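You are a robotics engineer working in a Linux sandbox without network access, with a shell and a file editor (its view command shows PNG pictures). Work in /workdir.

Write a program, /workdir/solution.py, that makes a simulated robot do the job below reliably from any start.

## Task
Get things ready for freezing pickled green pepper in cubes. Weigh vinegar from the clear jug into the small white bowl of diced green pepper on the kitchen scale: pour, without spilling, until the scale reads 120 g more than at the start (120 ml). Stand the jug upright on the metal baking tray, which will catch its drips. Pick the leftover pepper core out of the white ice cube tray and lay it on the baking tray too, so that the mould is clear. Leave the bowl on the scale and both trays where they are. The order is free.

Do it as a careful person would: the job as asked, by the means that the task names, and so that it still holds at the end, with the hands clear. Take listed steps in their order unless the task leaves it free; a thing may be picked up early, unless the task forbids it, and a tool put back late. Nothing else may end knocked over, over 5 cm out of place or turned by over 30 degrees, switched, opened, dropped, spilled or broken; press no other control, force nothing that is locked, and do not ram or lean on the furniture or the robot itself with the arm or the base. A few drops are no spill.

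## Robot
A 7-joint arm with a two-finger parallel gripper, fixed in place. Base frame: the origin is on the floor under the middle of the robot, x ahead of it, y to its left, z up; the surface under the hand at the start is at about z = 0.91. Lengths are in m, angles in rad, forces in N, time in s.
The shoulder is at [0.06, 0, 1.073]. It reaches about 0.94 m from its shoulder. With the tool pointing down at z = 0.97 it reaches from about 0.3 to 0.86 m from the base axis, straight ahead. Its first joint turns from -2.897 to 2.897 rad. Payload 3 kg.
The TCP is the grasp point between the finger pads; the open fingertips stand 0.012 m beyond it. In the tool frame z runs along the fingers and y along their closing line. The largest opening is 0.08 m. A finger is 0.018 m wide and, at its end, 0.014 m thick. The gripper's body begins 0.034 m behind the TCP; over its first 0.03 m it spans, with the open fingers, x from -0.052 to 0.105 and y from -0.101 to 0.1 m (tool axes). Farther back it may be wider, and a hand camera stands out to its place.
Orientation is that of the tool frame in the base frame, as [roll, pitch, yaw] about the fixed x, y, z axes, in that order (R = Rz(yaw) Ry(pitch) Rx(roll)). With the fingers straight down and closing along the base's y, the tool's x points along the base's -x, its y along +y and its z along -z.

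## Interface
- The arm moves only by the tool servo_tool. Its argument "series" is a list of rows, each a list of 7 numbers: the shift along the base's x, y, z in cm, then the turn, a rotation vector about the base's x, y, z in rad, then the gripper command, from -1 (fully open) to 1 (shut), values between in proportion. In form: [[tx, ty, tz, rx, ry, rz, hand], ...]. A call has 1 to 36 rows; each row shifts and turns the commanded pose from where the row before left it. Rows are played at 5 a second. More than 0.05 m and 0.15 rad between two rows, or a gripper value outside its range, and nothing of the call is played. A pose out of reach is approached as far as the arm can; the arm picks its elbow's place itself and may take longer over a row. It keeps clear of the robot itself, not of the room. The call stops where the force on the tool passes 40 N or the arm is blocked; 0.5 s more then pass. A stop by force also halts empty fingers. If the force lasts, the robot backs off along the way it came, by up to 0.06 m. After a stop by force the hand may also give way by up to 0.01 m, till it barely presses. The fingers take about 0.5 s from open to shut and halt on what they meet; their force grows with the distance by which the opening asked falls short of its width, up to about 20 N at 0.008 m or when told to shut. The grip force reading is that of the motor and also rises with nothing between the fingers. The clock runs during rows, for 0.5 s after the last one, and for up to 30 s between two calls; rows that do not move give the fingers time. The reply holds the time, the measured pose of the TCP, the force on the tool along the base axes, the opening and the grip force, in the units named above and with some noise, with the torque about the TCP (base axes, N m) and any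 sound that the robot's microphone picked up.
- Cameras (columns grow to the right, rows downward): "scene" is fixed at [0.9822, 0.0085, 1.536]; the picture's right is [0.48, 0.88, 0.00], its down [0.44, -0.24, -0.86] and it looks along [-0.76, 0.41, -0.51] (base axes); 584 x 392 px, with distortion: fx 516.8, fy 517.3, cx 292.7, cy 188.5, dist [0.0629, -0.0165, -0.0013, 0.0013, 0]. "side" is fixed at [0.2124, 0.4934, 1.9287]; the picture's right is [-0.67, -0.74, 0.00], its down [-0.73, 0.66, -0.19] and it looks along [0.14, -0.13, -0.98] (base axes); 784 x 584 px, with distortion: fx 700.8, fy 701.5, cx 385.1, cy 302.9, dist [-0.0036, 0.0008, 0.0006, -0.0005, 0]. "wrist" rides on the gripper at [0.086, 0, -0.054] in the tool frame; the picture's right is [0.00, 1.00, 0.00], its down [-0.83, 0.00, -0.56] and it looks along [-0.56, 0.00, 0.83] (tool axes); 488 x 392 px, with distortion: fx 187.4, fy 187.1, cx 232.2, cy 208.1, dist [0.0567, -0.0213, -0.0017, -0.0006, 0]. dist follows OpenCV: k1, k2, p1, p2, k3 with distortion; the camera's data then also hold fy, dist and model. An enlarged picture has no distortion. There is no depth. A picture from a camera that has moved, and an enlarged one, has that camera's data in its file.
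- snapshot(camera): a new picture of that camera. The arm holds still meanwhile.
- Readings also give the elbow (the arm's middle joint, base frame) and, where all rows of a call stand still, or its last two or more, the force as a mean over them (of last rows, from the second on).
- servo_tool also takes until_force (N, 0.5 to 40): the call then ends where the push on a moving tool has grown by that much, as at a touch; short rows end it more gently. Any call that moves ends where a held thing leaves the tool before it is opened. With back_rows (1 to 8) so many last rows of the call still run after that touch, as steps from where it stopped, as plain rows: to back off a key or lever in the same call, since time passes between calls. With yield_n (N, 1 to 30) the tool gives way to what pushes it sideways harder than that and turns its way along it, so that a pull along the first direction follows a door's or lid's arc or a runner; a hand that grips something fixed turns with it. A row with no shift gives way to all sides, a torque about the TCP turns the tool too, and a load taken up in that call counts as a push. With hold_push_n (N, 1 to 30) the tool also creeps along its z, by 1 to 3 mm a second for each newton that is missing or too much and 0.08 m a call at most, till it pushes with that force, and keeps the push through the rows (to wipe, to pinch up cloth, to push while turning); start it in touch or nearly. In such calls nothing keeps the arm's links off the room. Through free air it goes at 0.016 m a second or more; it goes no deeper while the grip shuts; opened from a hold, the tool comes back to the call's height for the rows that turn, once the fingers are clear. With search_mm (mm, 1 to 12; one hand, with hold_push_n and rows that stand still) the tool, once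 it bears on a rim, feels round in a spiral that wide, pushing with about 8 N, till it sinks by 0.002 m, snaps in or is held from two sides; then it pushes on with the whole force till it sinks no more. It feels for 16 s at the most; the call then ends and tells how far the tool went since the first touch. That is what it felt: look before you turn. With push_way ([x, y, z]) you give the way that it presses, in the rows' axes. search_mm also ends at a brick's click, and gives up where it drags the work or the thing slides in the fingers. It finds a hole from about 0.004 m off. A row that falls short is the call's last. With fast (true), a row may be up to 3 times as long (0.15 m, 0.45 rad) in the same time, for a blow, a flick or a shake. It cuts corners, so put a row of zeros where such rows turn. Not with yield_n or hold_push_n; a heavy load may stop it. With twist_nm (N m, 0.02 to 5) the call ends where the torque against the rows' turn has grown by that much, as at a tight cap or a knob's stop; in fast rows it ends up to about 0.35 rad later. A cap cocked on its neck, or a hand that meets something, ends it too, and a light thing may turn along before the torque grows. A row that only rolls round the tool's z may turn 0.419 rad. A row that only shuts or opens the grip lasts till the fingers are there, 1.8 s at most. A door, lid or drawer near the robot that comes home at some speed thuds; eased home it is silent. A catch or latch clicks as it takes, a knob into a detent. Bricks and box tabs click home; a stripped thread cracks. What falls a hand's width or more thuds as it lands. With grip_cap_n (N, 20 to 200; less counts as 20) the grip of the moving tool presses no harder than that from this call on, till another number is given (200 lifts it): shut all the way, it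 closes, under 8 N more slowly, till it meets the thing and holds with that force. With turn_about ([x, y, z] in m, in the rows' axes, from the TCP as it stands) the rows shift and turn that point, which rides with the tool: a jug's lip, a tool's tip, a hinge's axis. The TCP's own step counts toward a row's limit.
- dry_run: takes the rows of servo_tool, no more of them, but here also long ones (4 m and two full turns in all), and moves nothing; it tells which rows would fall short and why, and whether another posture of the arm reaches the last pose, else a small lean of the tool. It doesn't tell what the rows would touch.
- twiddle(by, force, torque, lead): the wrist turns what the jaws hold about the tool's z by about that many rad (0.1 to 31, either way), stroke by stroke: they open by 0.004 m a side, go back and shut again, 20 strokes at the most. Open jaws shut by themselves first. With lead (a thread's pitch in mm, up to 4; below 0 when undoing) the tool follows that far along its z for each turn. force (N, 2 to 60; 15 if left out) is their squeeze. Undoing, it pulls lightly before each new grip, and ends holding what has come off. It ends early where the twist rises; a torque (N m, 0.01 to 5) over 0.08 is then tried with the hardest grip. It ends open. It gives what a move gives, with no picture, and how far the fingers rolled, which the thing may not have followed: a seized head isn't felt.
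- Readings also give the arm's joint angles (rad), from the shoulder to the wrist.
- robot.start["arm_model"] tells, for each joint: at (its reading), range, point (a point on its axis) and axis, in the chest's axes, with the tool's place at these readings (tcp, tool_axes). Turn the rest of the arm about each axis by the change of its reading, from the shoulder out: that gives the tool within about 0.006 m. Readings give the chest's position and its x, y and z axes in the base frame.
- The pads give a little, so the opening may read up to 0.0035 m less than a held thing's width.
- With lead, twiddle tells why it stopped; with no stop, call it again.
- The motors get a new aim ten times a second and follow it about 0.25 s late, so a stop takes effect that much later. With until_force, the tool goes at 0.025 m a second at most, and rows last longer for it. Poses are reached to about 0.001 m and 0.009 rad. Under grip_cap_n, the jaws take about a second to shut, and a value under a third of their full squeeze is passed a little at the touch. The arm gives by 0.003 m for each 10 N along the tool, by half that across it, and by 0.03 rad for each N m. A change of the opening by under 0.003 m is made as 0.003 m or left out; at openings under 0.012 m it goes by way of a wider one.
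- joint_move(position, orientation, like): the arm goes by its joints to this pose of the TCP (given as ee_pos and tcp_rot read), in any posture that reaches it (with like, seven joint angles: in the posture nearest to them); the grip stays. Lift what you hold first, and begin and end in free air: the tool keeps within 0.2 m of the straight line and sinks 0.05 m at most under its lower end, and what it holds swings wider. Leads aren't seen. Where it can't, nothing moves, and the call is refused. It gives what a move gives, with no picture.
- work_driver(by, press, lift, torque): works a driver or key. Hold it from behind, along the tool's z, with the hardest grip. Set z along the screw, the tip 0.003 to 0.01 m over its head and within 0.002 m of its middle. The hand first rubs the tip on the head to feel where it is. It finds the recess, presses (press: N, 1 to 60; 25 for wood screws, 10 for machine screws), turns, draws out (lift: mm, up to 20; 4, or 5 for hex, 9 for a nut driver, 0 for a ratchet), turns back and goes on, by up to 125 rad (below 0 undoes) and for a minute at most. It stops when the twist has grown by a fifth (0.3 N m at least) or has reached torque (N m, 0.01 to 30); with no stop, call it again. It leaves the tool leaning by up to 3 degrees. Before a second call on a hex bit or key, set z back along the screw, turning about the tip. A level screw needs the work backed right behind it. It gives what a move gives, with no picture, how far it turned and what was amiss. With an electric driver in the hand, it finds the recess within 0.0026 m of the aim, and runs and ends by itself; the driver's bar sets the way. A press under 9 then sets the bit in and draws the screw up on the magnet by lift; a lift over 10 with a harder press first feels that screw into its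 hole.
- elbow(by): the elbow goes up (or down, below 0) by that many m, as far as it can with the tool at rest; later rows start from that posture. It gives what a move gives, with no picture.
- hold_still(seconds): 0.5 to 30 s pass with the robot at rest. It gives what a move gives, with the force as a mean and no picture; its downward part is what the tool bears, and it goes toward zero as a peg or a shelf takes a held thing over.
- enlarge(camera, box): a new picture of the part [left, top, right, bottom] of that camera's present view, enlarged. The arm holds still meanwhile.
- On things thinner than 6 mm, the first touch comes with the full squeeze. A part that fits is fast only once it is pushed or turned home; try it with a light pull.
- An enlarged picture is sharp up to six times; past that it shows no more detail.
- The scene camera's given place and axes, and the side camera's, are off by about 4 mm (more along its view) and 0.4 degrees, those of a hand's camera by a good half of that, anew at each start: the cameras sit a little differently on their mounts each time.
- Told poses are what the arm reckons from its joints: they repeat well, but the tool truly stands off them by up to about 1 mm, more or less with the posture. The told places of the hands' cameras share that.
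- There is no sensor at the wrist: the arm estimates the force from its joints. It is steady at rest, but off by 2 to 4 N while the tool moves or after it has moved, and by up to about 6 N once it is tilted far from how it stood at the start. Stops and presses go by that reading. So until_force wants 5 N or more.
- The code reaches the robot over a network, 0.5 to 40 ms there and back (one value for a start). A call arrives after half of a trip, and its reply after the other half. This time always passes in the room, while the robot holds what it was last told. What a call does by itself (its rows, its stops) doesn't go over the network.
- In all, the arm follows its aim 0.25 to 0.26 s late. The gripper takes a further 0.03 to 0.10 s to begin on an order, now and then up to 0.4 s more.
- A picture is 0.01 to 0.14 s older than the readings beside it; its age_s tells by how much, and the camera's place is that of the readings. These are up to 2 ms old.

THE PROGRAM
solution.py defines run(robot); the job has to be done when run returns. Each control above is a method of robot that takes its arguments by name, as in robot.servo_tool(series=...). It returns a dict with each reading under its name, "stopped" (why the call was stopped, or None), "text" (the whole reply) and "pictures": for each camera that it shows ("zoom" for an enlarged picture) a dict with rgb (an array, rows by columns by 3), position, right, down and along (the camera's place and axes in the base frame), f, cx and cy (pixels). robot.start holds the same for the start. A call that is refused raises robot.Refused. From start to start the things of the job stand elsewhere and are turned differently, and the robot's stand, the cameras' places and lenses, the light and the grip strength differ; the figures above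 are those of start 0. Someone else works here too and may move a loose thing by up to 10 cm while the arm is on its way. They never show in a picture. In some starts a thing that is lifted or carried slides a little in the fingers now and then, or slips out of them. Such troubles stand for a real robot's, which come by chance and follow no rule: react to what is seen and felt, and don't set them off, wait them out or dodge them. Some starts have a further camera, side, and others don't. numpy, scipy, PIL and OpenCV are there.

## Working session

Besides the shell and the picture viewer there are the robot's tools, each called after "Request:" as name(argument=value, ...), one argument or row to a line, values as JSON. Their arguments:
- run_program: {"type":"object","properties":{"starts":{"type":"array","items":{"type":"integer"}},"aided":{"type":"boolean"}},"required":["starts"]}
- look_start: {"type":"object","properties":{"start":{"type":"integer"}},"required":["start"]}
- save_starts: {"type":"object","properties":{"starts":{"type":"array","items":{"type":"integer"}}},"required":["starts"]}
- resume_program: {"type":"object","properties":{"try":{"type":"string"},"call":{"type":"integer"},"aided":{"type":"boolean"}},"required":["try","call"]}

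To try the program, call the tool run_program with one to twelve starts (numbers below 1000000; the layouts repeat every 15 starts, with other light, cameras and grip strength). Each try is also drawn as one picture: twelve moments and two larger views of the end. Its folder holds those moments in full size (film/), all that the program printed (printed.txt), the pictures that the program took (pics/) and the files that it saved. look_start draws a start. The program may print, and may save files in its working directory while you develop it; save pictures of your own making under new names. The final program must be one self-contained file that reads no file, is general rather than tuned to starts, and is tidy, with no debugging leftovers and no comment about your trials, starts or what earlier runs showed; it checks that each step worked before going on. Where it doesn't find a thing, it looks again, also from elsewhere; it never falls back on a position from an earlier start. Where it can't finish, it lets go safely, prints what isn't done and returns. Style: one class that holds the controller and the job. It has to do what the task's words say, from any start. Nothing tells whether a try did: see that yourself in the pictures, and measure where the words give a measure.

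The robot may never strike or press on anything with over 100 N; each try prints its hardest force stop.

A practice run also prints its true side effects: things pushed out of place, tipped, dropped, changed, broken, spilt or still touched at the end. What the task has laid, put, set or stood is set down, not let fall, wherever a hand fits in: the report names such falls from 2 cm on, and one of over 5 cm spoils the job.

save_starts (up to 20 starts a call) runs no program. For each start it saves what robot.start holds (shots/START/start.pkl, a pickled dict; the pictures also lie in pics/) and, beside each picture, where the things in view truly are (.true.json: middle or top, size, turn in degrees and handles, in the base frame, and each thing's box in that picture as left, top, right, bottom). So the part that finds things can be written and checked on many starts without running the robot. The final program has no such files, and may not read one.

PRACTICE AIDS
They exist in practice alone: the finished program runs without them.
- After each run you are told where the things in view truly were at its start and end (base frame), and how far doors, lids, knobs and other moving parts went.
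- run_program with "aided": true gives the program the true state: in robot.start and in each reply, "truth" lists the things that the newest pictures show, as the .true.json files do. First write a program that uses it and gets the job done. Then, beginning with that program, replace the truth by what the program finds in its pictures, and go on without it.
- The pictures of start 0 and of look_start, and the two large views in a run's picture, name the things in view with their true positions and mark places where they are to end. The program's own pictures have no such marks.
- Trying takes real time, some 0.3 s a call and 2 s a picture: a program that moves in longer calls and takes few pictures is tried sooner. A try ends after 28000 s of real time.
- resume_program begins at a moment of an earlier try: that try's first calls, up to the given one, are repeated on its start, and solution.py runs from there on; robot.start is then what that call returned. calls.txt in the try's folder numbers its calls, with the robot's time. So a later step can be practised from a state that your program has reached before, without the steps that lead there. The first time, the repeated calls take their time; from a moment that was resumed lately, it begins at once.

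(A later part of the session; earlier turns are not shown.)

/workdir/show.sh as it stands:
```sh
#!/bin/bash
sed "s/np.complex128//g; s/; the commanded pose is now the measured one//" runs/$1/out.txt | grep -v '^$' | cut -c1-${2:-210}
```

```bash
cd /workdir && ./show.sh 026_start18 220 | sed -n '/grip_jug/,$p' | head -70; for d in runs/026_*; do echo "== $d"; grep -o '\[[0-9]* [0-9]*s\]  \(hold\|share\).*' $d/out.txt | sed 's/hold True//' | cut -c1-140; done
```

```text
[39 43s] grip_jug p [0.3359, 0.5687, 1.1901] w 0.0801 g 0.0 F [-1.9, 0.0, -0.5]
[43 46s]  match jug 0.45 [(0.22, 197, 84), (0.22, 244, -65), (0.21, 240, -64)]
[46 50s]  match jug 0.12 [(0.21, 300, -138), (0.13, 223, 178), (0.12, 128, -69)]
[48 51s]  match jug 0.12 [(0.28, 261, 138), (0.21, 271, -3), (0.2, 268, -4)]
[50 52s]  match jug 0.12 [(0.15, 206, 115), (0.15, 153, -43), (0.15, 153, -43)]
[52 55s]  match jug 0.12 [(0.19, 273, 46), (0.17, 283, 57), (0.16, 322, -53)]
[55 58s]  match jug 0.12 [(0.27, 393, 89), (0.26, 393, 89), (0.24, 316, 143)]
[57 59s]  match jug 0.12 [(0.29, 296, 146), (0.29, 296, 146), (0.28, 410, -85)]
[59 61s]  match jug 0.12 [(0.26, 375, -83), (0.26, 375, -83), (0.25, 380, 51)]
[62 61s]  bottle (0.07-0.363j)
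[65 68s]  match jug 0.012 [(0.1, 286, 90)]
[65 68s] TROUBLE RuntimeError('the jug has moved') come_to_jug ['weigh_vinegar', 'f', 'grip_jug', 'come_to_jug']
[65 68s] let_go p [0.2616, 0.4849, 1.21] w 0.0641 g 0.1 F [0.5, -0.2, -0.6]
[70 75s]  match scale 0.12 [(0.61, 0, 0), (0.61, 0, 0), (0.31, 38, 179)]
[70 75s] settle p [0.335, 0.5678, 1.1895] w 0.0801 g 0.1 F [-0.8, -1.1, -1.0]
0.0:69 0.0:69 
[74 78s] grip_jug p [0.335, 0.5677, 1.1895] w 0.0801 g 0.1 F [-0.9, -1.1, -0.8]
[76 79s]  match jug 0.12 [(0.22, 383, -90), (0.22, 383, -90), (0.22, 383, -90)]
[79 81s]  match jug 0.12 [(0.29, 371, -88), (0.29, 373, -88), (0.24, 339, -172)]
[81 82s]  match jug 0.12 [(0.23, 346, -88), (0.23, 346, -88), (0.2, 319, -65)]
[85 84s]  match jug 0.45 [(0.25, 203, 161), (0.24, 116, -5), (0.23, 198, 83)]
[88 88s]  match jug 0.12 [(0.12, 131, -68), (0.11, 204, 96), (0.11, 202, 140)]
[90 90s]  match jug 0.12 [(0.51, 3, -3), (0.51, 3, -3), (0.17, 141, -12)]
[93 90s]  bottle (0.08-0.353j)
[93 90s] turn_jug p [0.4689, 0.4334, 1.1907] w 0.0801 g 0.0 F [-1.0, 0.5, -0.1]
[97 95s]  match jug 0.012 [(0.6, 1, -1)]
[100 97s]  share 0.35 true local (-20.7-52.1j)
[110 111s]  match jug 0.12 [(0.6, 1, -1), (0.59, 1, -1), (0.25, 172, 88)]
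[113 115s]  match jug 0.012 [(0.69, 3, -1)]
[116 117s]  share 1.0 true local (-80.1-0.4j)
[118 122s] lift_jug p [0.5029, 0.4412, 1.0357] w 0.0221 g 16.5 F [-1.9, 0.1, 0.2]
  !! 121 128.2 stopped in row 3: the held thing left the tool; the commanded pose is now the me [] [0.5147, 0.4384, 1.1422] [-0.1, -0.1, 0.0] [0.564, 0.232, 0.23, 1.588, -0.051, 1.33, -2.115]
[121 128s] TROUBLE RuntimeError('stopped in row 3: the held thing left the tool') play ['weigh_vinegar', 'f', 'lift_jug', 'move', 'play']
[121 128s] let_go p [0.5147, 0.4384, 1.1422] w 0.0087 g 0.0 F [-0.1, -0.1, 0.0]
  MOVED tray 122 [0.315, 0.318, 0.914] [0.311, 0.313, 0.914]
  MOVED baking tray 122 [0.315, 0.318, 0.919] [0.311, 0.313, 0.919]
  MOVED small white bowl 123 [0.421, 0.654, 0.961] [0.407, 0.664, 0.961]
[125 134s]  match scale 0.12 [(0.29, 6, 14), (0.27, 37, -157), (0.27, 37, -157)]
[126 134s]  match scale 0.12 [(0.24, 7, 13), (0.22, 24, -85), (0.2, 33, -162)]
[127 134s]  match scale 0.12 [(0.17, 50, -160), (0.17, 51, -101), (0.16, 52, -106)]
[127 134s] TROUBLE RuntimeError('no camera shows the scale') find_again ['weigh_vinegar', 'find_again']
[127 134s] let_go p [0.3355, 0.5684, 1.1897] w 0.0795 g 0.0 F [-1.9, -1.1, -0.1]
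[129 136s]  match scale 0.12 [(0.31, 5, 14), (0.28, 37, -157), (0.26, 18, 5)]
[130 136s]  match scale 0.12 [(0.23, 7, 13), (0.22, 24, -85), (0.22, 10, 8)]
[131 136s]  match scale 0.12 [(0.18, 50, -159), (0.16, 54, -109), (0.16, 35, -21)]
[131 136s] TROUBLE RuntimeError('no camera shows the scale') find_again ['weigh_vinegar', 'find_again']
[131 136s] let_go p [0.3352, 0.5681, 1.19] w 0.0795 g 0.1 F [-2.0, -0.5, -0.1]
[133 139s]  match scale 0.12 [(0.29, 5, 14), (0.28, 18, 5), (0.28, 37, -157)]
[134 139s]  match scale 0.12 [(0.24, 7, 14), (0.22, 24, -85), (0.21, 10, 8)]
[135 139s]  match scale 0.12 [(0.18, 50, -159), (0.15, 52, -105), (0.14, 46, 51)]
[135 139s] TROUBLE RuntimeError('no camera shows the scale') find_again ['weigh_vinegar', 'find_again']
[135 139s] let_go p [0.3352, 0.5681, 1.19] w 0.0795 g 0.1 F [-2.0, -0.4, -0.1]
[137 142s]  match scale 0.12 [(0.3, 5, 14), (0.27, 37, -160), (0.27, 18, 5)]
[138 142s]  match scale 0.12 [(0.25, 7, 13), (0.22, 24, -84), (0.21, 10, 8)]
[139 142s]  match scale 0.12 [(0.18, 50, -159), (0.17, 34, -22), (0.16, 26, -89)]
[139 142s] TROUBLE RuntimeError('no camera shows the scale') find_again ['weigh_vinegar', 'find_again']
[139 142s] let_go p [0.3352, 0.5681, 1.19] w 0.0795 g 0.1 F [-1.9, -0.5, -0.2]
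Not done: weighing the vinegar and standing the jug on the baking tray (no camera shows the scale).
The scale reads 0 g more than at the start.
cpu 27.747401373000002 clock 144.1 calls 140 qmin [0.38, -0.4, -0.09, 1.18, -0.1, 0.69, -2.82] qmax [0.91, 0.42, 0.53, 2.41, 0.13, 1.64, 0.83]
== runs/026_start10
[50 56s]  share 0.37 true local (38.2+44.9j)
[66 79s]  share 0.99 true local (-76.4+1.4j)
[75 98s]   exp 67.0 got [73.6, -4.3, -1.4, 1.6] true [72.8, -7.1, -5.2, -0.2] slide 3.7 8.5 w 0.0221
[80 104s]   exp 73.6 got [73.2, -5.0, -0.6, 1.6] true [72.6, -7.1, -4.7, -0.9] slide 3.5 8.0 w 0.0221
[99 112s]   exp 73.2 got [72.4, -6.1, -1.8, 1.3] true [72.3, -8.0, -4.4, -0.3] slide 5.1 8.3 w 0.0221
[116 119s]   exp 72.4 got [72.6, -5.8, -1.4, 1.3] true [72.3, -7.4, -5.1, -0.8] slide 4.6 8.5 w 0.0221
[126 124s]   exp 72.6 got [73.2, -4.3, -3.3, 1.6] true [72.5, -6.6, -4.9, 0.1] slide 5.2 7.9 w 0.0221
[157 145s]   exp 73.2 got [73.5, -4.3, -1.8, 1.3] true [72.4, -7.4, -5.2, 0.2] slide 4.0 8.6 w 0.0221
== runs/026_start12
[49 58s]  share 1.0 true local (-77.7+1.3j)
[58 80s]   exp 67.0 got [71.2, -4.6, -1.4, -0.4] true [69.9, -5.3, -4.9, -0.8] slide 3.9 7.1 w 0.0219
[63 86s]   exp 71.2 got [70.9, -5.4, -1.8, 0.1] true [69.3, -6.2, -3.9, 0.1] slide 4.6 6.8 w 0.0219
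[82 94s]   exp 70.9 got [70.1, -6.5, -3.3, 0.0] true [69.7, -5.5, -4.6, -0.9] slide 6.5 7.0 w 0.0219
[99 100s]   exp 70.1 got [70.2, -6.1, -2.9, 0.4] true [69.3, -6.3, -4.5, 0.5] slide 6.0 7.4 w 0.0219
[113 106s]   exp 70.2 got [70.9, -4.6, -4.0, 0.0] true [69.9, -5.2, -5.3, 0.1] slide 6.0 7.4 w 0.0219
[155 131s]   exp 70.9 got [69.4, -7.6, -6.6, 0.0] true [69.7, -4.6, -5.0, -0.1] slide 9.9 6.7 w 0.0219
== runs/026_start14
[51 56s]  share 0.41 true local (38.3+41.8j)
[68 78s]  share 1.0 true local (-81.9+0.9j)
[77 96s]   exp 67.0 got [69.5, -4.6, -7.8, 0.0] true [68.1, -2.5, -9.3, -0.1] slide 9.0 8.9 w 0.022
[82 102s]   exp 69.5 got [69.5, -6.1, -11.1, -0.4] true [68.4, -3.4, -8.5, -0.1] slide 12.6 8.9 w 0.022
[101 110s]   exp 69.5 got [70.1, -5.0, -10.0, -0.4] true [68.8, -2.7, -8.8, -0.1] slide 11.0 8.7 w 0.022
[118 117s]   exp 70.1 got [70.1, -4.6, -9.6, 0.4] true [69.0, -2.5, -8.6, 0.3] slide 10.5 8.3 w 0.022
[128 122s]   exp 70.1 got [69.8, -5.0, -10.4, 0.0] true [68.5, -3.5, -8.9, 0.3] slide 11.3 9.2 w 0.022
[161 143s]   exp 69.8 got [69.8, -5.4, -10.0, -0.4] true [68.7, -2.6, -8.7, 0.3] slide 11.2 8.5 w 0.022
== runs/026_start18
[100 97s]  share 0.35 true local (-20.7-52.1j)
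[116 117s]  share 1.0 true local (-80.1-0.4j)
== runs/026_start19
[51 57s]  share 0.35 true local (-34.7+42.2j)
[71 82s]  share 1.0 true local (-74.5+3j)
[80 106s]   exp 67.0 got [68.7, -0.5, -1.0, 0.0] true [67.2, -7.9, -3.5, 0.2] slide 1.1 7.5 w 0.0221
[85 113s]   exp 68.7 got [69.6, 0.6, -0.6, 0.0] true [68.1, -7.1, -4.3, -0.2] slide 0.1 7.7 w 0.0221
[104 120s]   exp 69.6 got [68.6, -0.9, -1.4, 0.0] true [67.4, -8.1, -3.7, -0.2] slide 1.6 7.8 w 0.0221
[121 126s]   exp 68.6 got [68.6, -0.9, -2.1, 0.0] true [67.3, -8.4, -4.3, -0.3] slide 2.2 8.4 w 0.0221
[133 132s]   exp 68.6 got [67.8, -2.4, -3.3, 0.8] true [67.9, -7.7, -4.3, -0.2] slide 4.0 8.1 w 0.0221
[173 156s]   exp 67.8 got [68.1, -2.0, -1.0, 0.0] true [67.7, -7.6, -4.2, -0.9] slide 2.0 7.9 w 0.0221
== runs/026_start39
[52 60s]  share 1.0 true local (-71.5+1.1j)
[61 83s]   exp 67.0 got [57.2, -6.9, -0.3, 1.2] true [57.2, -6.8, -0.7, -1.0] slide 4.3 4.6 w 0.0221
[63 85s]   exp 69.2 got [74.3, -8.0, -1.8, 2.8] true [74.1, -9.6, 0.0, -0.3] slide 6.2 5.7 w 0.0221
[68 92s]   exp 74.3 got [75.8, -4.6, 0.1, 1.5] true [73.6, -10.4, 0.5, -1.0] slide 2.7 5.8 w 0.0221
[87 101s]   exp 75.8 got [75.3, -5.4, -1.8, 1.6] true [73.4, -10.5, 0.2, -0.6] slide 4.6 6.1 w 0.0221
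[104 107s]   exp 75.3 got [75.2, -5.4, -1.4, 0.9] true [74.3, -9.5, 0.7, -0.6] slide 4.3 5.1 w 0.0221
[114 112s]   exp 75.2 got [74.9, -5.8, -2.1, 1.2] true [73.9, -9.7, 0.1, -1.0] slide 5.2 5.7 w 0.0221
[144 134s]   exp 74.9 got [72.3, -10.6, -4.0, 0.5] true [74.0, -9.7, -0.1, -0.0] slide 9.6 5.9 w 0.0221
== runs/026_start54
[54 60s]  share 1.0 true local (-75.4+1.6j)
[63 83s]   exp 67.0 got [64.3, -2.0, 1.2, 0.0] true [63.8, -4.3, -0.6, -0.0] slide 0.2 3.1 w 0.022
[65 84s]   exp 71.0 got [82.0, -0.9, 1.2, 0.0] true [80.8, -5.8, -0.5, -0.5] slide -0.5 3.8 w 0.022
[70 90s]   exp 82.0 got [81.4, -1.6, 2.0, 0.0] true [80.1, -6.2, 0.2, -0.3] slide -0.6 3.6 w 0.022
[89 98s]   exp 81.4 got [81.7, -0.9, 0.5, -0.4] true [80.7, -5.9, 0.4, 0.0] slide 0.1 3.2 w 0.022
[106 104s]   exp 81.7 got [81.4, -1.3, -0.3, 0.4] true [80.1, -6.9, 0.5, -0.1] slide 1.0 3.7 w 0.022
[118 109s]   exp 81.4 got [81.6, -0.5, 0.9, 0.0] true [80.5, -6.0, 0.2, -0.1] slide -0.4 3.4 w 0.022
[149 130s]   exp 81.6 got [79.1, -6.5, -4.8, -0.4] true [80.8, -5.5, -0.4, -0.2] slide 7.7 3.6 w 0.022
== runs/026_start59
[55 59s]  share 0.4 true local (36.9+42.9j)
[71 81s]  share 1.0 true local (-75.1-0.5j)
[80 99s]   exp 67.0 got [69.9, -6.9, 3.1, -0.4] true [70.8, -7.0, -0.3, -0.4] slide 1.6 4.4 w 0.0221
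[85 105s]   exp 69.9 got [71.9, -2.4, 5.7, 1.3] true [70.7, -7.3, -0.4, -0.3] slide -3.2 4.7 w 0.0221
[104 113s]   exp 71.9 got [71.2, -3.1, 5.4, 1.3] true [70.7, -7.3, -0.2, -0.5] slide -2.4 4.5 w 0.0221
[121 119s]   exp 71.2 got [70.6, -3.9, 3.1, 0.8] true [70.1, -7.4, -0.4, -0.6] slide -0.2 4.8 w 0.0221
[133 125s]   exp 70.6 got [70.6, -4.3, 3.9, 1.1] true [70.6, -7.1, -0.1, 0.2] slide -0.5 4.3 w 0.0221
[178 150s]   exp 70.6 got [69.6, -6.9, 2.7, 0.1] true [70.6, -6.6, -0.6, 0.1] slide 1.9 4.4 w 0.0221
```

View /workdir/runs/026_start18/film.png

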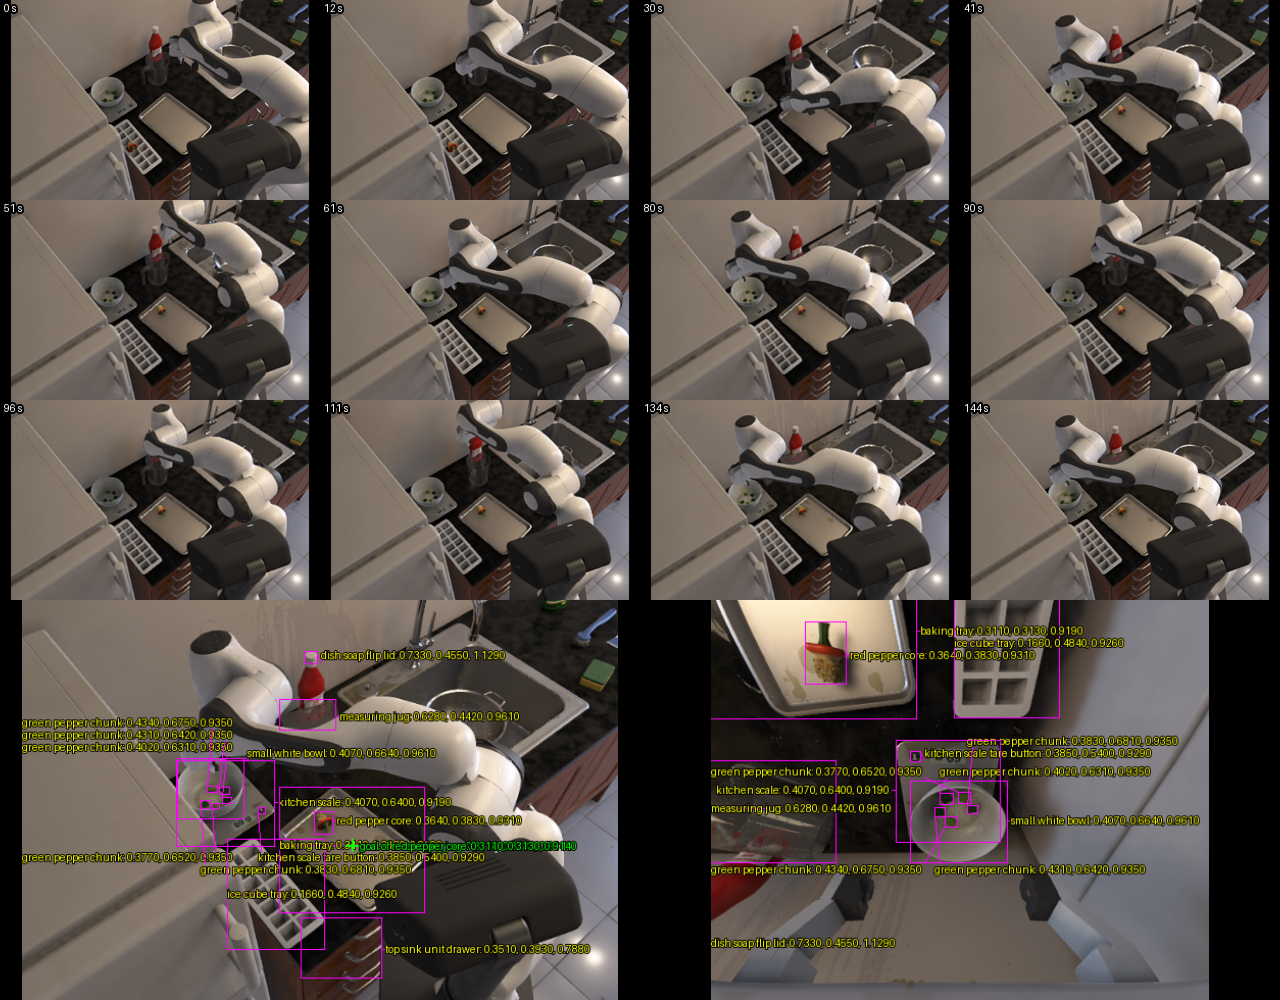

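```bash
cd /workdir && wc -l sol.py aid.py && sed -n 1,330p sol.py
```

```text
  970 sol.py
   98 aid.py
 1068 total
"""Moves the pepper core to the baking tray, weighs vinegar into the bowl and stands the jug on the tray.

Places on the counter are complex numbers x + iy, headings are complex numbers of length 1, and heights
count from the counter. The hand's axes are the tool's turned over: z is up when the fingers point down.
"""
import cv2
import numpy as np
from scipy import fft, ndimage
from scipy.spatial.transform import Rotation

AMOUNT = 120
COUNTER = 0.91
UP = np.array([0.0, 0.0, 1.0])

# Heights of the things, and of the hand on its ways.
TRAY_FLOOR, SCALE_TOP, MOULD_TOP, BOWL_RIM = 0.004, 0.018, 0.032, 0.084
CARRY_CORE, OVER_JUG, CARRY_JUG, TRAVEL, OVERVIEW = 0.068, 0.2, 0.232, 0.28, 0.39
# The display's place on the scale, whose heading points away from the reader.
DISPLAY = -0.085
# Points of the jug, from the middle of its base, with x toward the spout.
HANDLE = np.array([-0.077, 0.0, 0.127])
LIP = np.array([0.073, 0.0, 0.143])
TOE = np.array([0.051, 0.0, 0.0])

# The display's characters, 0 to 9 and g.
FONT = """
...--... ...--... ...--... ...--... ....---. .------. ...--... .------. ...--... ...--... ..---.--
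.-###+-. ..+##-.. .-####-. .+####-. ...-##+. .######. .-+###-. +######- .+####-. .-###+-. .+###+#+
.##-+#+. .+###-.. -##++##. -##++##. ...+##+. -##----. .+#++##. -++++##- -##--##- -##-+#+. -#+..##+
-#+..+#- -+-+#-.. -+-..##- -+-..##- ..-#+#+. -#+..... -#+..--. ....-#+. -#+..+#- +#+..##- +#-..-#+
-#+..+#- ...+#-.. ....-##. ....-##. .-#+-#+. -#++++-. -#+-+-.. ....+#-. -##--##. +#-..+#- +#-..-#+
+#-..+#- ...+#-.. ...-+#+. ..-##+-. .+#.-#+. -######. +#####+. ...-#+.. .-####-. -#+.-##- +#-..+#+
+#-..+#- ...+#-.. ..-##+.. ..-++#+. -#-.-#+. ---..+#- +#+..##- ...##... -##--#+. .+#####- -#+..##+
-#+..+#- ...+#-.. .-##-... .....+#- ##+++#++ .....+#+ -#+..+#- ..-#+... +#-..+#- ..---+#- .+###+#-
-#+..##. ...+#-.. .##-.... +#-..+#- ++++###+ -+-..+#- -#+..+#- ..+#-... +#-..+#- ---..##. ..--.-#-
.+#++#+. .++##++- +##++++- -##++##. ....-#-. -##++##. .+#++##. ..##.... -##--##. -##++#+. -++..+#-
..+##+.. -+++###- ++#####- .-+##+-. ....-#-. .-+##+-. ..+##+-. ..++.... .-###+-. .-###+.. .+####+.
........ ........ ........ ........ ........ ........ ........ ........ ........ ........ ...--...
"""
GLYPHS = [
    cv2.resize(np.float32([[".-+#".index(mark) for mark in row] for row in FONT.split()[k::11]]),
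               (24, 36), interpolation=cv2.INTER_CUBIC)
    for k in range(11)
]


def point(place, height):
    """The point that stands so high over a place."""
    return np.stack(np.broadcast_arrays(np.real(place), np.imag(place), COUNTER + height), -1)


def plan(vector):
    """A point or direction as seen from above."""
    return vector[..., 0] + 1j * vector[..., 1]


def unit(direction):
    return direction / np.abs(direction)


def spin(degrees):
    return np.exp(1j * np.radians(degrees))


def frame(heading=1, pitch=0.0, roll=0.0):
    """Axes whose x points along the heading and dips by the pitch (degrees)."""
    return Rotation.from_euler("ZXY", [np.angle(heading, deg=True), roll, pitch], degrees=True).as_matrix()


def square(centre, half, step, heading=1):
    """The places of a square grid, by rows and columns."""
    ticks = np.arange(-round(half / step), round(half / step) + 1) * step
    return centre + heading * (ticks[None] + 1j * ticks[:, None])


def combinations(*choices):
    return np.stack(np.meshgrid(*choices, indexing="ij"), -1).reshape(-1, len(choices))


def circle(radius, centre=0):
    return centre + radius * spin(np.linspace(-180, 180, 121))


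def rounded(length, width, radius, centre=0):
    arc = radius * spin(np.linspace(0, 90, 16))
    corner = complex(length / 2 - radius, width / 2 - radius)
    line = np.r_[corner + arc, -corner.conjugate() + 1j * arc, -corner - arc, corner.conjugate() - 1j * arc]
    return centre + np.r_[line, line[0]]


def trace(lines, height, gap=0.003):
    """Level lines cut into short segments: an array of (start or end, segment, xyz)."""
    segments = []
    for line in lines:
        run = np.r_[0, np.cumsum(np.abs(np.diff(line)))]
        even = np.interp(np.linspace(0, run[-1], int(run[-1] / gap) + 2), run, line)
        segments.append([even[:-1], even[1:]])
    return point(np.hstack(segments), height - COUNTER)


# Each thing's edges, level by level; the turn (degrees) after which it looks the same; the least fit that counts.
JUG_RIM = trace([circle(0.0586 + 0.0125 * np.exp(-(np.linspace(-180, 180, 121) / 19) ** 2))], 0.144)
JUG_HANDLE = trace([np.array([-0.062, -0.096, -0.096, -0.062]) + 0.0112j * np.array([1, 1, -1, -1])], 0.127, 0.0015)
CELLS = [rounded(0.0285, 0.038, 0.002, complex(0.0352 * k, y)) for k in range(-3, 4) for y in (-0.022, 0.022)]
SHAPES = {
    "jug": ([JUG_RIM, JUG_HANDLE], 360, 0.24),
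    "bowl": ([trace([circle(0.079)], BOWL_RIM)], 1, 0.4),
    "scale": ([trace([rounded(0.22, 0.17, 0.02)], SCALE_TOP, 0.005),
               trace([rounded(0.024, 0.06, 0, DISPLAY), circle(0.009, DISPLAY - 0.055j)], SCALE_TOP),
               trace([circle(0.079, 0.02)], BOWL_RIM)], 360, 0.45),
    "mould": ([trace([rounded(0.27, 0.105, 0.013)], MOULD_TOP, 0.002), trace(CELLS, MOULD_TOP, 0.005)], 180, 0.4),
    "tray": ([trace([rounded(0.298, 0.208, 0.022)], 0.018),
              trace([rounded(0.265, 0.175, 0.012)], TRAY_FLOOR, 0.006)], 180, 0.5),
}


def project(picture, points):
    offset = points - picture["position"]
    depth = np.maximum(offset @ picture["along"], 1e-3)
    x, y = offset @ picture["right"] / depth, offset @ picture["down"] / depth
    k1, k2, p1, p2, _ = picture.get("dist", np.zeros(5))
    r = np.minimum(x * x + y * y, 2.8)
    gain = 1 + k1 * r + k2 * r * r
    x, y = x * gain + 2 * p1 * x * y + p2 * (r + 2 * x * x), y * gain + p1 * (r + 2 * y * y) + 2 * p2 * x * y
    return np.stack([picture["cx"] + picture["f"] * x, picture["cy"] + picture.get("fy", picture["f"]) * y], -1)


def pixels_per_metre(picture, target):
    return picture["f"] / np.linalg.norm(target - picture["position"])


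def top_view(picture, places, height):
    """The picture laid on a level grid of places, and which of them it shows."""
    points = point(places, height)
    pixels = project(picture, points).astype(np.float32)
    seen = (pixels > 1).all(-1) & (pixels < np.subtract(picture["rgb"].shape[1::-1], 2)).all(-1)
    cell = abs(places[0, 1] - places[0, 0]) * pixels_per_metre(picture, points.mean((0, 1)))
    smooth = cv2.GaussianBlur(picture["rgb"].astype(np.float32), (0, 0), max(0.3, 0.4 * cell))
    return cv2.remap(smooth, pixels, None, cv2.INTER_LINEAR, borderMode=cv2.BORDER_REPLICATE), seen


def is_red(rgb):
    return rgb[..., 0] > 2 * rgb[..., 1:].max(-1) + 8


def is_green(rgb):
    return (rgb[..., 1] > 1.1 * rgb[..., 0] + 3) & (rgb[..., 1] > 1.4 * rgb[..., 2] + 3)


def vinegar_share(picture, place):
    """How much of a ring at the bottom of a jug that stands there looks brown."""
    places = square(place, 0.042, 0.002)
    view, seen = top_view(picture, places, 0.025)
    tint = np.median((picture["rgb"][..., 0] + 1.0) / (picture["rgb"][..., 2] + 1.0))
    return np.mean((seen & (view[..., 0] > 1.35 * tint * view[..., 2]))[abs(abs(places - place) - 0.036) < 0.003])


def edge_field(rgb, blur, spread, faint=None):
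    """The direction of the edge at each pixel as a doubled angle, fading out below a faint contrast."""
    down, right = np.gradient(cv2.GaussianBlur(np.log(rgb.mean(-1, dtype=np.float32) + 20), (0, 0), blur))
    along = 1j * right - down
    faint = faint or 0.7 * np.median(np.abs(along)) + 1e-5
    return ndimage.gaussian_filter(along ** 2 / (np.abs(along) ** 2 + faint ** 2), spread)


def edge_gauge(picture, target, tolerance):
    """A function that rates segments near a target: 1 on an edge of the picture, 0 where they are out of view."""
    scale = pixels_per_metre(picture, target)
    field = edge_field(picture["rgb"], max(0.8, 0.0004 * scale), max(0.8, tolerance * scale))

    def rate(segments):
        start, end = np.moveaxis(plan(project(picture, segments)), -2, 0)
        middle = (start + end) / 2
        edges = ndimage.map_coordinates(field, [middle.imag, middle.real], order=1)
        return (edges * unit(end - start + 1e-9).conj() ** 2).real

    return rate


def overall_fit(ratings):
    """One figure for a whole outline, in which its weaker half counts most."""
    seen = ratings[ratings != 0]
    if len(seen) < 0.55 * len(ratings):
        return 0.0
    weaker = np.sort(ndimage.uniform_filter1d(seen, 9))[:len(seen) // 2]
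    return (seen.mean() + weaker.mean()) / 2 * np.sqrt(len(seen) / len(ratings))


def climb(rate, outline_at, start, steps):
    """Improves the figures that place an outline, in ever finer steps."""
    best, moves = np.array(start, float), combinations(*[(0, -step, step) for step in steps])
    for fraction in (1, 0.5, 0.25):
        for _ in range(8):
            choice = rate(outline_at(best + fraction * moves)).mean(-1).argmax()
            best = best + fraction * moves[choice]
            if choice == 0:
                break
    return best


def scan(pictures, parts, near, reach, headings):
    """Rough (x, y, yaw) of the best matches of an outline around a place, by correlating top views."""
    step = 0.003 if reach < 0.2 else 0.005
    margin = int(max(np.abs(plan(part)).max() for part in parts) / step) + 2
    places = square(near, reach + margin * step, step)
    size, inner = (fft.next_fast_len(len(places)),) * 2, (slice(margin, len(places) - margin),) * 2
    spectra = []
    for part in parts:
        views = [top_view(picture, places, part[0, 0, 2]) for picture in pictures]
        spectra.append(fft.fft2(sum(edge_field(view, 0.7, 0.6, 0.025) * seen for view, seen in views), size))
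    maps = []
    for heading in headings:
        total = 0
        for part, spectrum in zip(parts, spectra):
            start, end = plan(part) * heading / step
            pattern = np.zeros(size, np.complex64)
            cells = np.round([start.imag, start.real]).astype(int)
            np.add.at(pattern, tuple(cells), unit(end - start) ** 2)
            total = total + spectrum * fft.fft2(pattern).conj()
        maps.append(fft.ifft2(total).real[inner])
    maps, found = np.array(maps), []
    best = maps.max(0)
    peaks = np.argwhere(best == ndimage.maximum_filter(best, 7))
    for row, column in peaks[np.argsort(-best[tuple(peaks.T)])[:8]]:
        place = places[inner][row, column]
        by_heading = maps[:, max(row - 1, 0):row + 2, max(column - 1, 0):column + 2].max((1, 2))
        tops = np.flatnonzero(by_heading == ndimage.maximum_filter1d(by_heading, 5, mode="wrap"))
        found += [(place.real, place.imag, np.angle(headings[k])) for k in tops[np.argsort(-by_heading[tops])[:2]]]
    return found


class Job:
    """The arm's controller and the steps of the job. A step that fails raises RuntimeError."""

    def __init__(self, robot):
        self.robot = robot
        self.state = robot.start
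        self.cameras = dict(robot.start["pictures"])
        self.shoulder = plan(np.array(robot.start["chest position"])) + 0.06
        self.wrist_range = robot.start["arm_model"]["range"][6]
        position, axes = self.pose()
        wrist = self.cameras["wrist"]
        self.mount = {key: wrist[key] @ axes for key in ("right", "down", "along")}
        self.mount["position"] = (wrist["position"] - position) @ axes
        self.opening = 0.08
        self.places, self.headings = {}, {}
        self.held = None
        # How the jug hangs in the hand: its pitch (degrees), and how far its handle is ahead, above and beside.
        self.hold = np.zeros(4)
        # The hand's pitch and pose as last aimed at while pouring, and the jug's tilt at which vinegar ran.
        self.pitch, self.aim, self.brink = 0.0, None, 55.0
        self.goal = self.grams = None

    # Moving the arm

    def pose(self):
        axes = Rotation.from_euler("xyz", self.state["tcp_rot"]).as_matrix() * [1, -1, -1]
        return np.array(self.state["ee_pos"]), axes

    def row(self, shift=(0, 0, 0), turn=(0, 0, 0)):
        return [*(100 * float(x) for x in shift), *(float(x) for x in turn), float(1 - self.opening / 0.04)]

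    def steps(self, shift, turn, speed, turn_speed):
        count = int(5 * max(np.linalg.norm(shift) / speed, np.linalg.norm(turn) / turn_speed)) + 1
        return [self.row(shift / count, turn / count)] * count

    def play(self, rows, **options):
        """Plays rows of any number. Only a touch that was asked for may end them early."""
        target = self.pose()[0] + np.sum(rows, 0)[:3] / 100
        for first in range(0, len(rows), 36):
            self.state = self.robot.servo_tool(series=rows[first:first + 36], **options)
            if self.state["stopped"] and "until_force" in options:
                return
            if self.state["stopped"]:
                raise RuntimeError(self.state["stopped"])
        if not options and np.linalg.norm(self.pose()[0] - target) > 0.01:
            raise RuntimeError("the arm fell short")

    def move(self, position=None, axes=None, speed=0.2, turn_speed=0.6, **options):
        """Goes straight to a pose, at no more than so many m and rad a second, and keeps the elbow up."""
        start, start_axes = self.pose()
        shift = np.zeros(3) if position is None else position - start
        turn = np.zeros(3) if axes is None else Rotation.from_matrix(axes @ start_axes.T).as_rotvec()
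        if np.linalg.norm(shift) > 0.001 or np.linalg.norm(turn) > 0.01:
            self.play(self.steps(shift, turn, speed, turn_speed), **options)
        if not options and abs(np.sin(self.state["joint angles"][1:3]).prod()) > 0.3:
            self.state = self.robot.elbow(by=0.2)

    def descend(self, place, height):
        """Feels its way down around a thing, and must get all the way."""
        self.move(point(place, height), until_force=10)
        if np.linalg.norm(self.pose()[0] - point(place, height)) > 0.004:
            raise RuntimeError("something is in the fingers' way")

    def set_opening(self, opening, **options):
        self.opening = opening
        self.state = self.robot.servo_tool(series=[self.row()] * 2, **options)

    def wrist_angle(self, place, heading):
        """About where the last joint stands when the upright hand has this place and heading."""
        middle = np.mean(self.wrist_range)
        return middle + np.angle((self.shoulder - place) / heading * np.exp(-1j * middle))

    def swing_angle(self, place, heading):
        """The turn about the vertical that leads to a heading without running the last joint into its stop."""
        start, axes = self.pose()
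        bearing = np.angle((place - self.shoulder) / (plan(start) - self.shoulder))
        rough = self.state["joint angles"][6] - self.wrist_angle(place, heading) + bearing
        return rough + np.angle(heading / plan(axes[:, 0]) * np.exp(-1j * rough))

    def swing(self, position, heading, speed=0.2):
        self.play(self.steps(position - self.pose()[0], UP * self.swing_angle(plan(position), heading), speed, 0.7))

    def drawn_in(self, place):
        """The nearest place that the upright hand reaches with ease."""
        return self.shoulder + unit(place - self.shoulder) * np.clip(abs(place - self.shoulder), 0.3, 0.68)

    def sheltered(self, place):
        """A place nearby where the hand can turn: clear of the robot, and not past the scale, where walls may be."""
        origin, facing = self.places["scale"], self.headings["scale"]
        local, shoulder = (self.drawn_in(place) - origin) / facing, (self.shoulder - origin) / facing
        side = min(local.imag, 0)
        nearest = shoulder.real + np.sqrt(max(0.4 ** 2 - (side - shoulder.imag) ** 2, 0))
        return origin + facing * complex(np.clip(local.real, nearest, -0.02), side)

    def rise(self):
        """Brings the empty hand up to travelling height, fingers down."""
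        position, axes = self.pose()
        if position[2] < COUNTER + OVER_JUG - 0.02:
            self.move(point(plan(position), OVER_JUG - 0.01))
```

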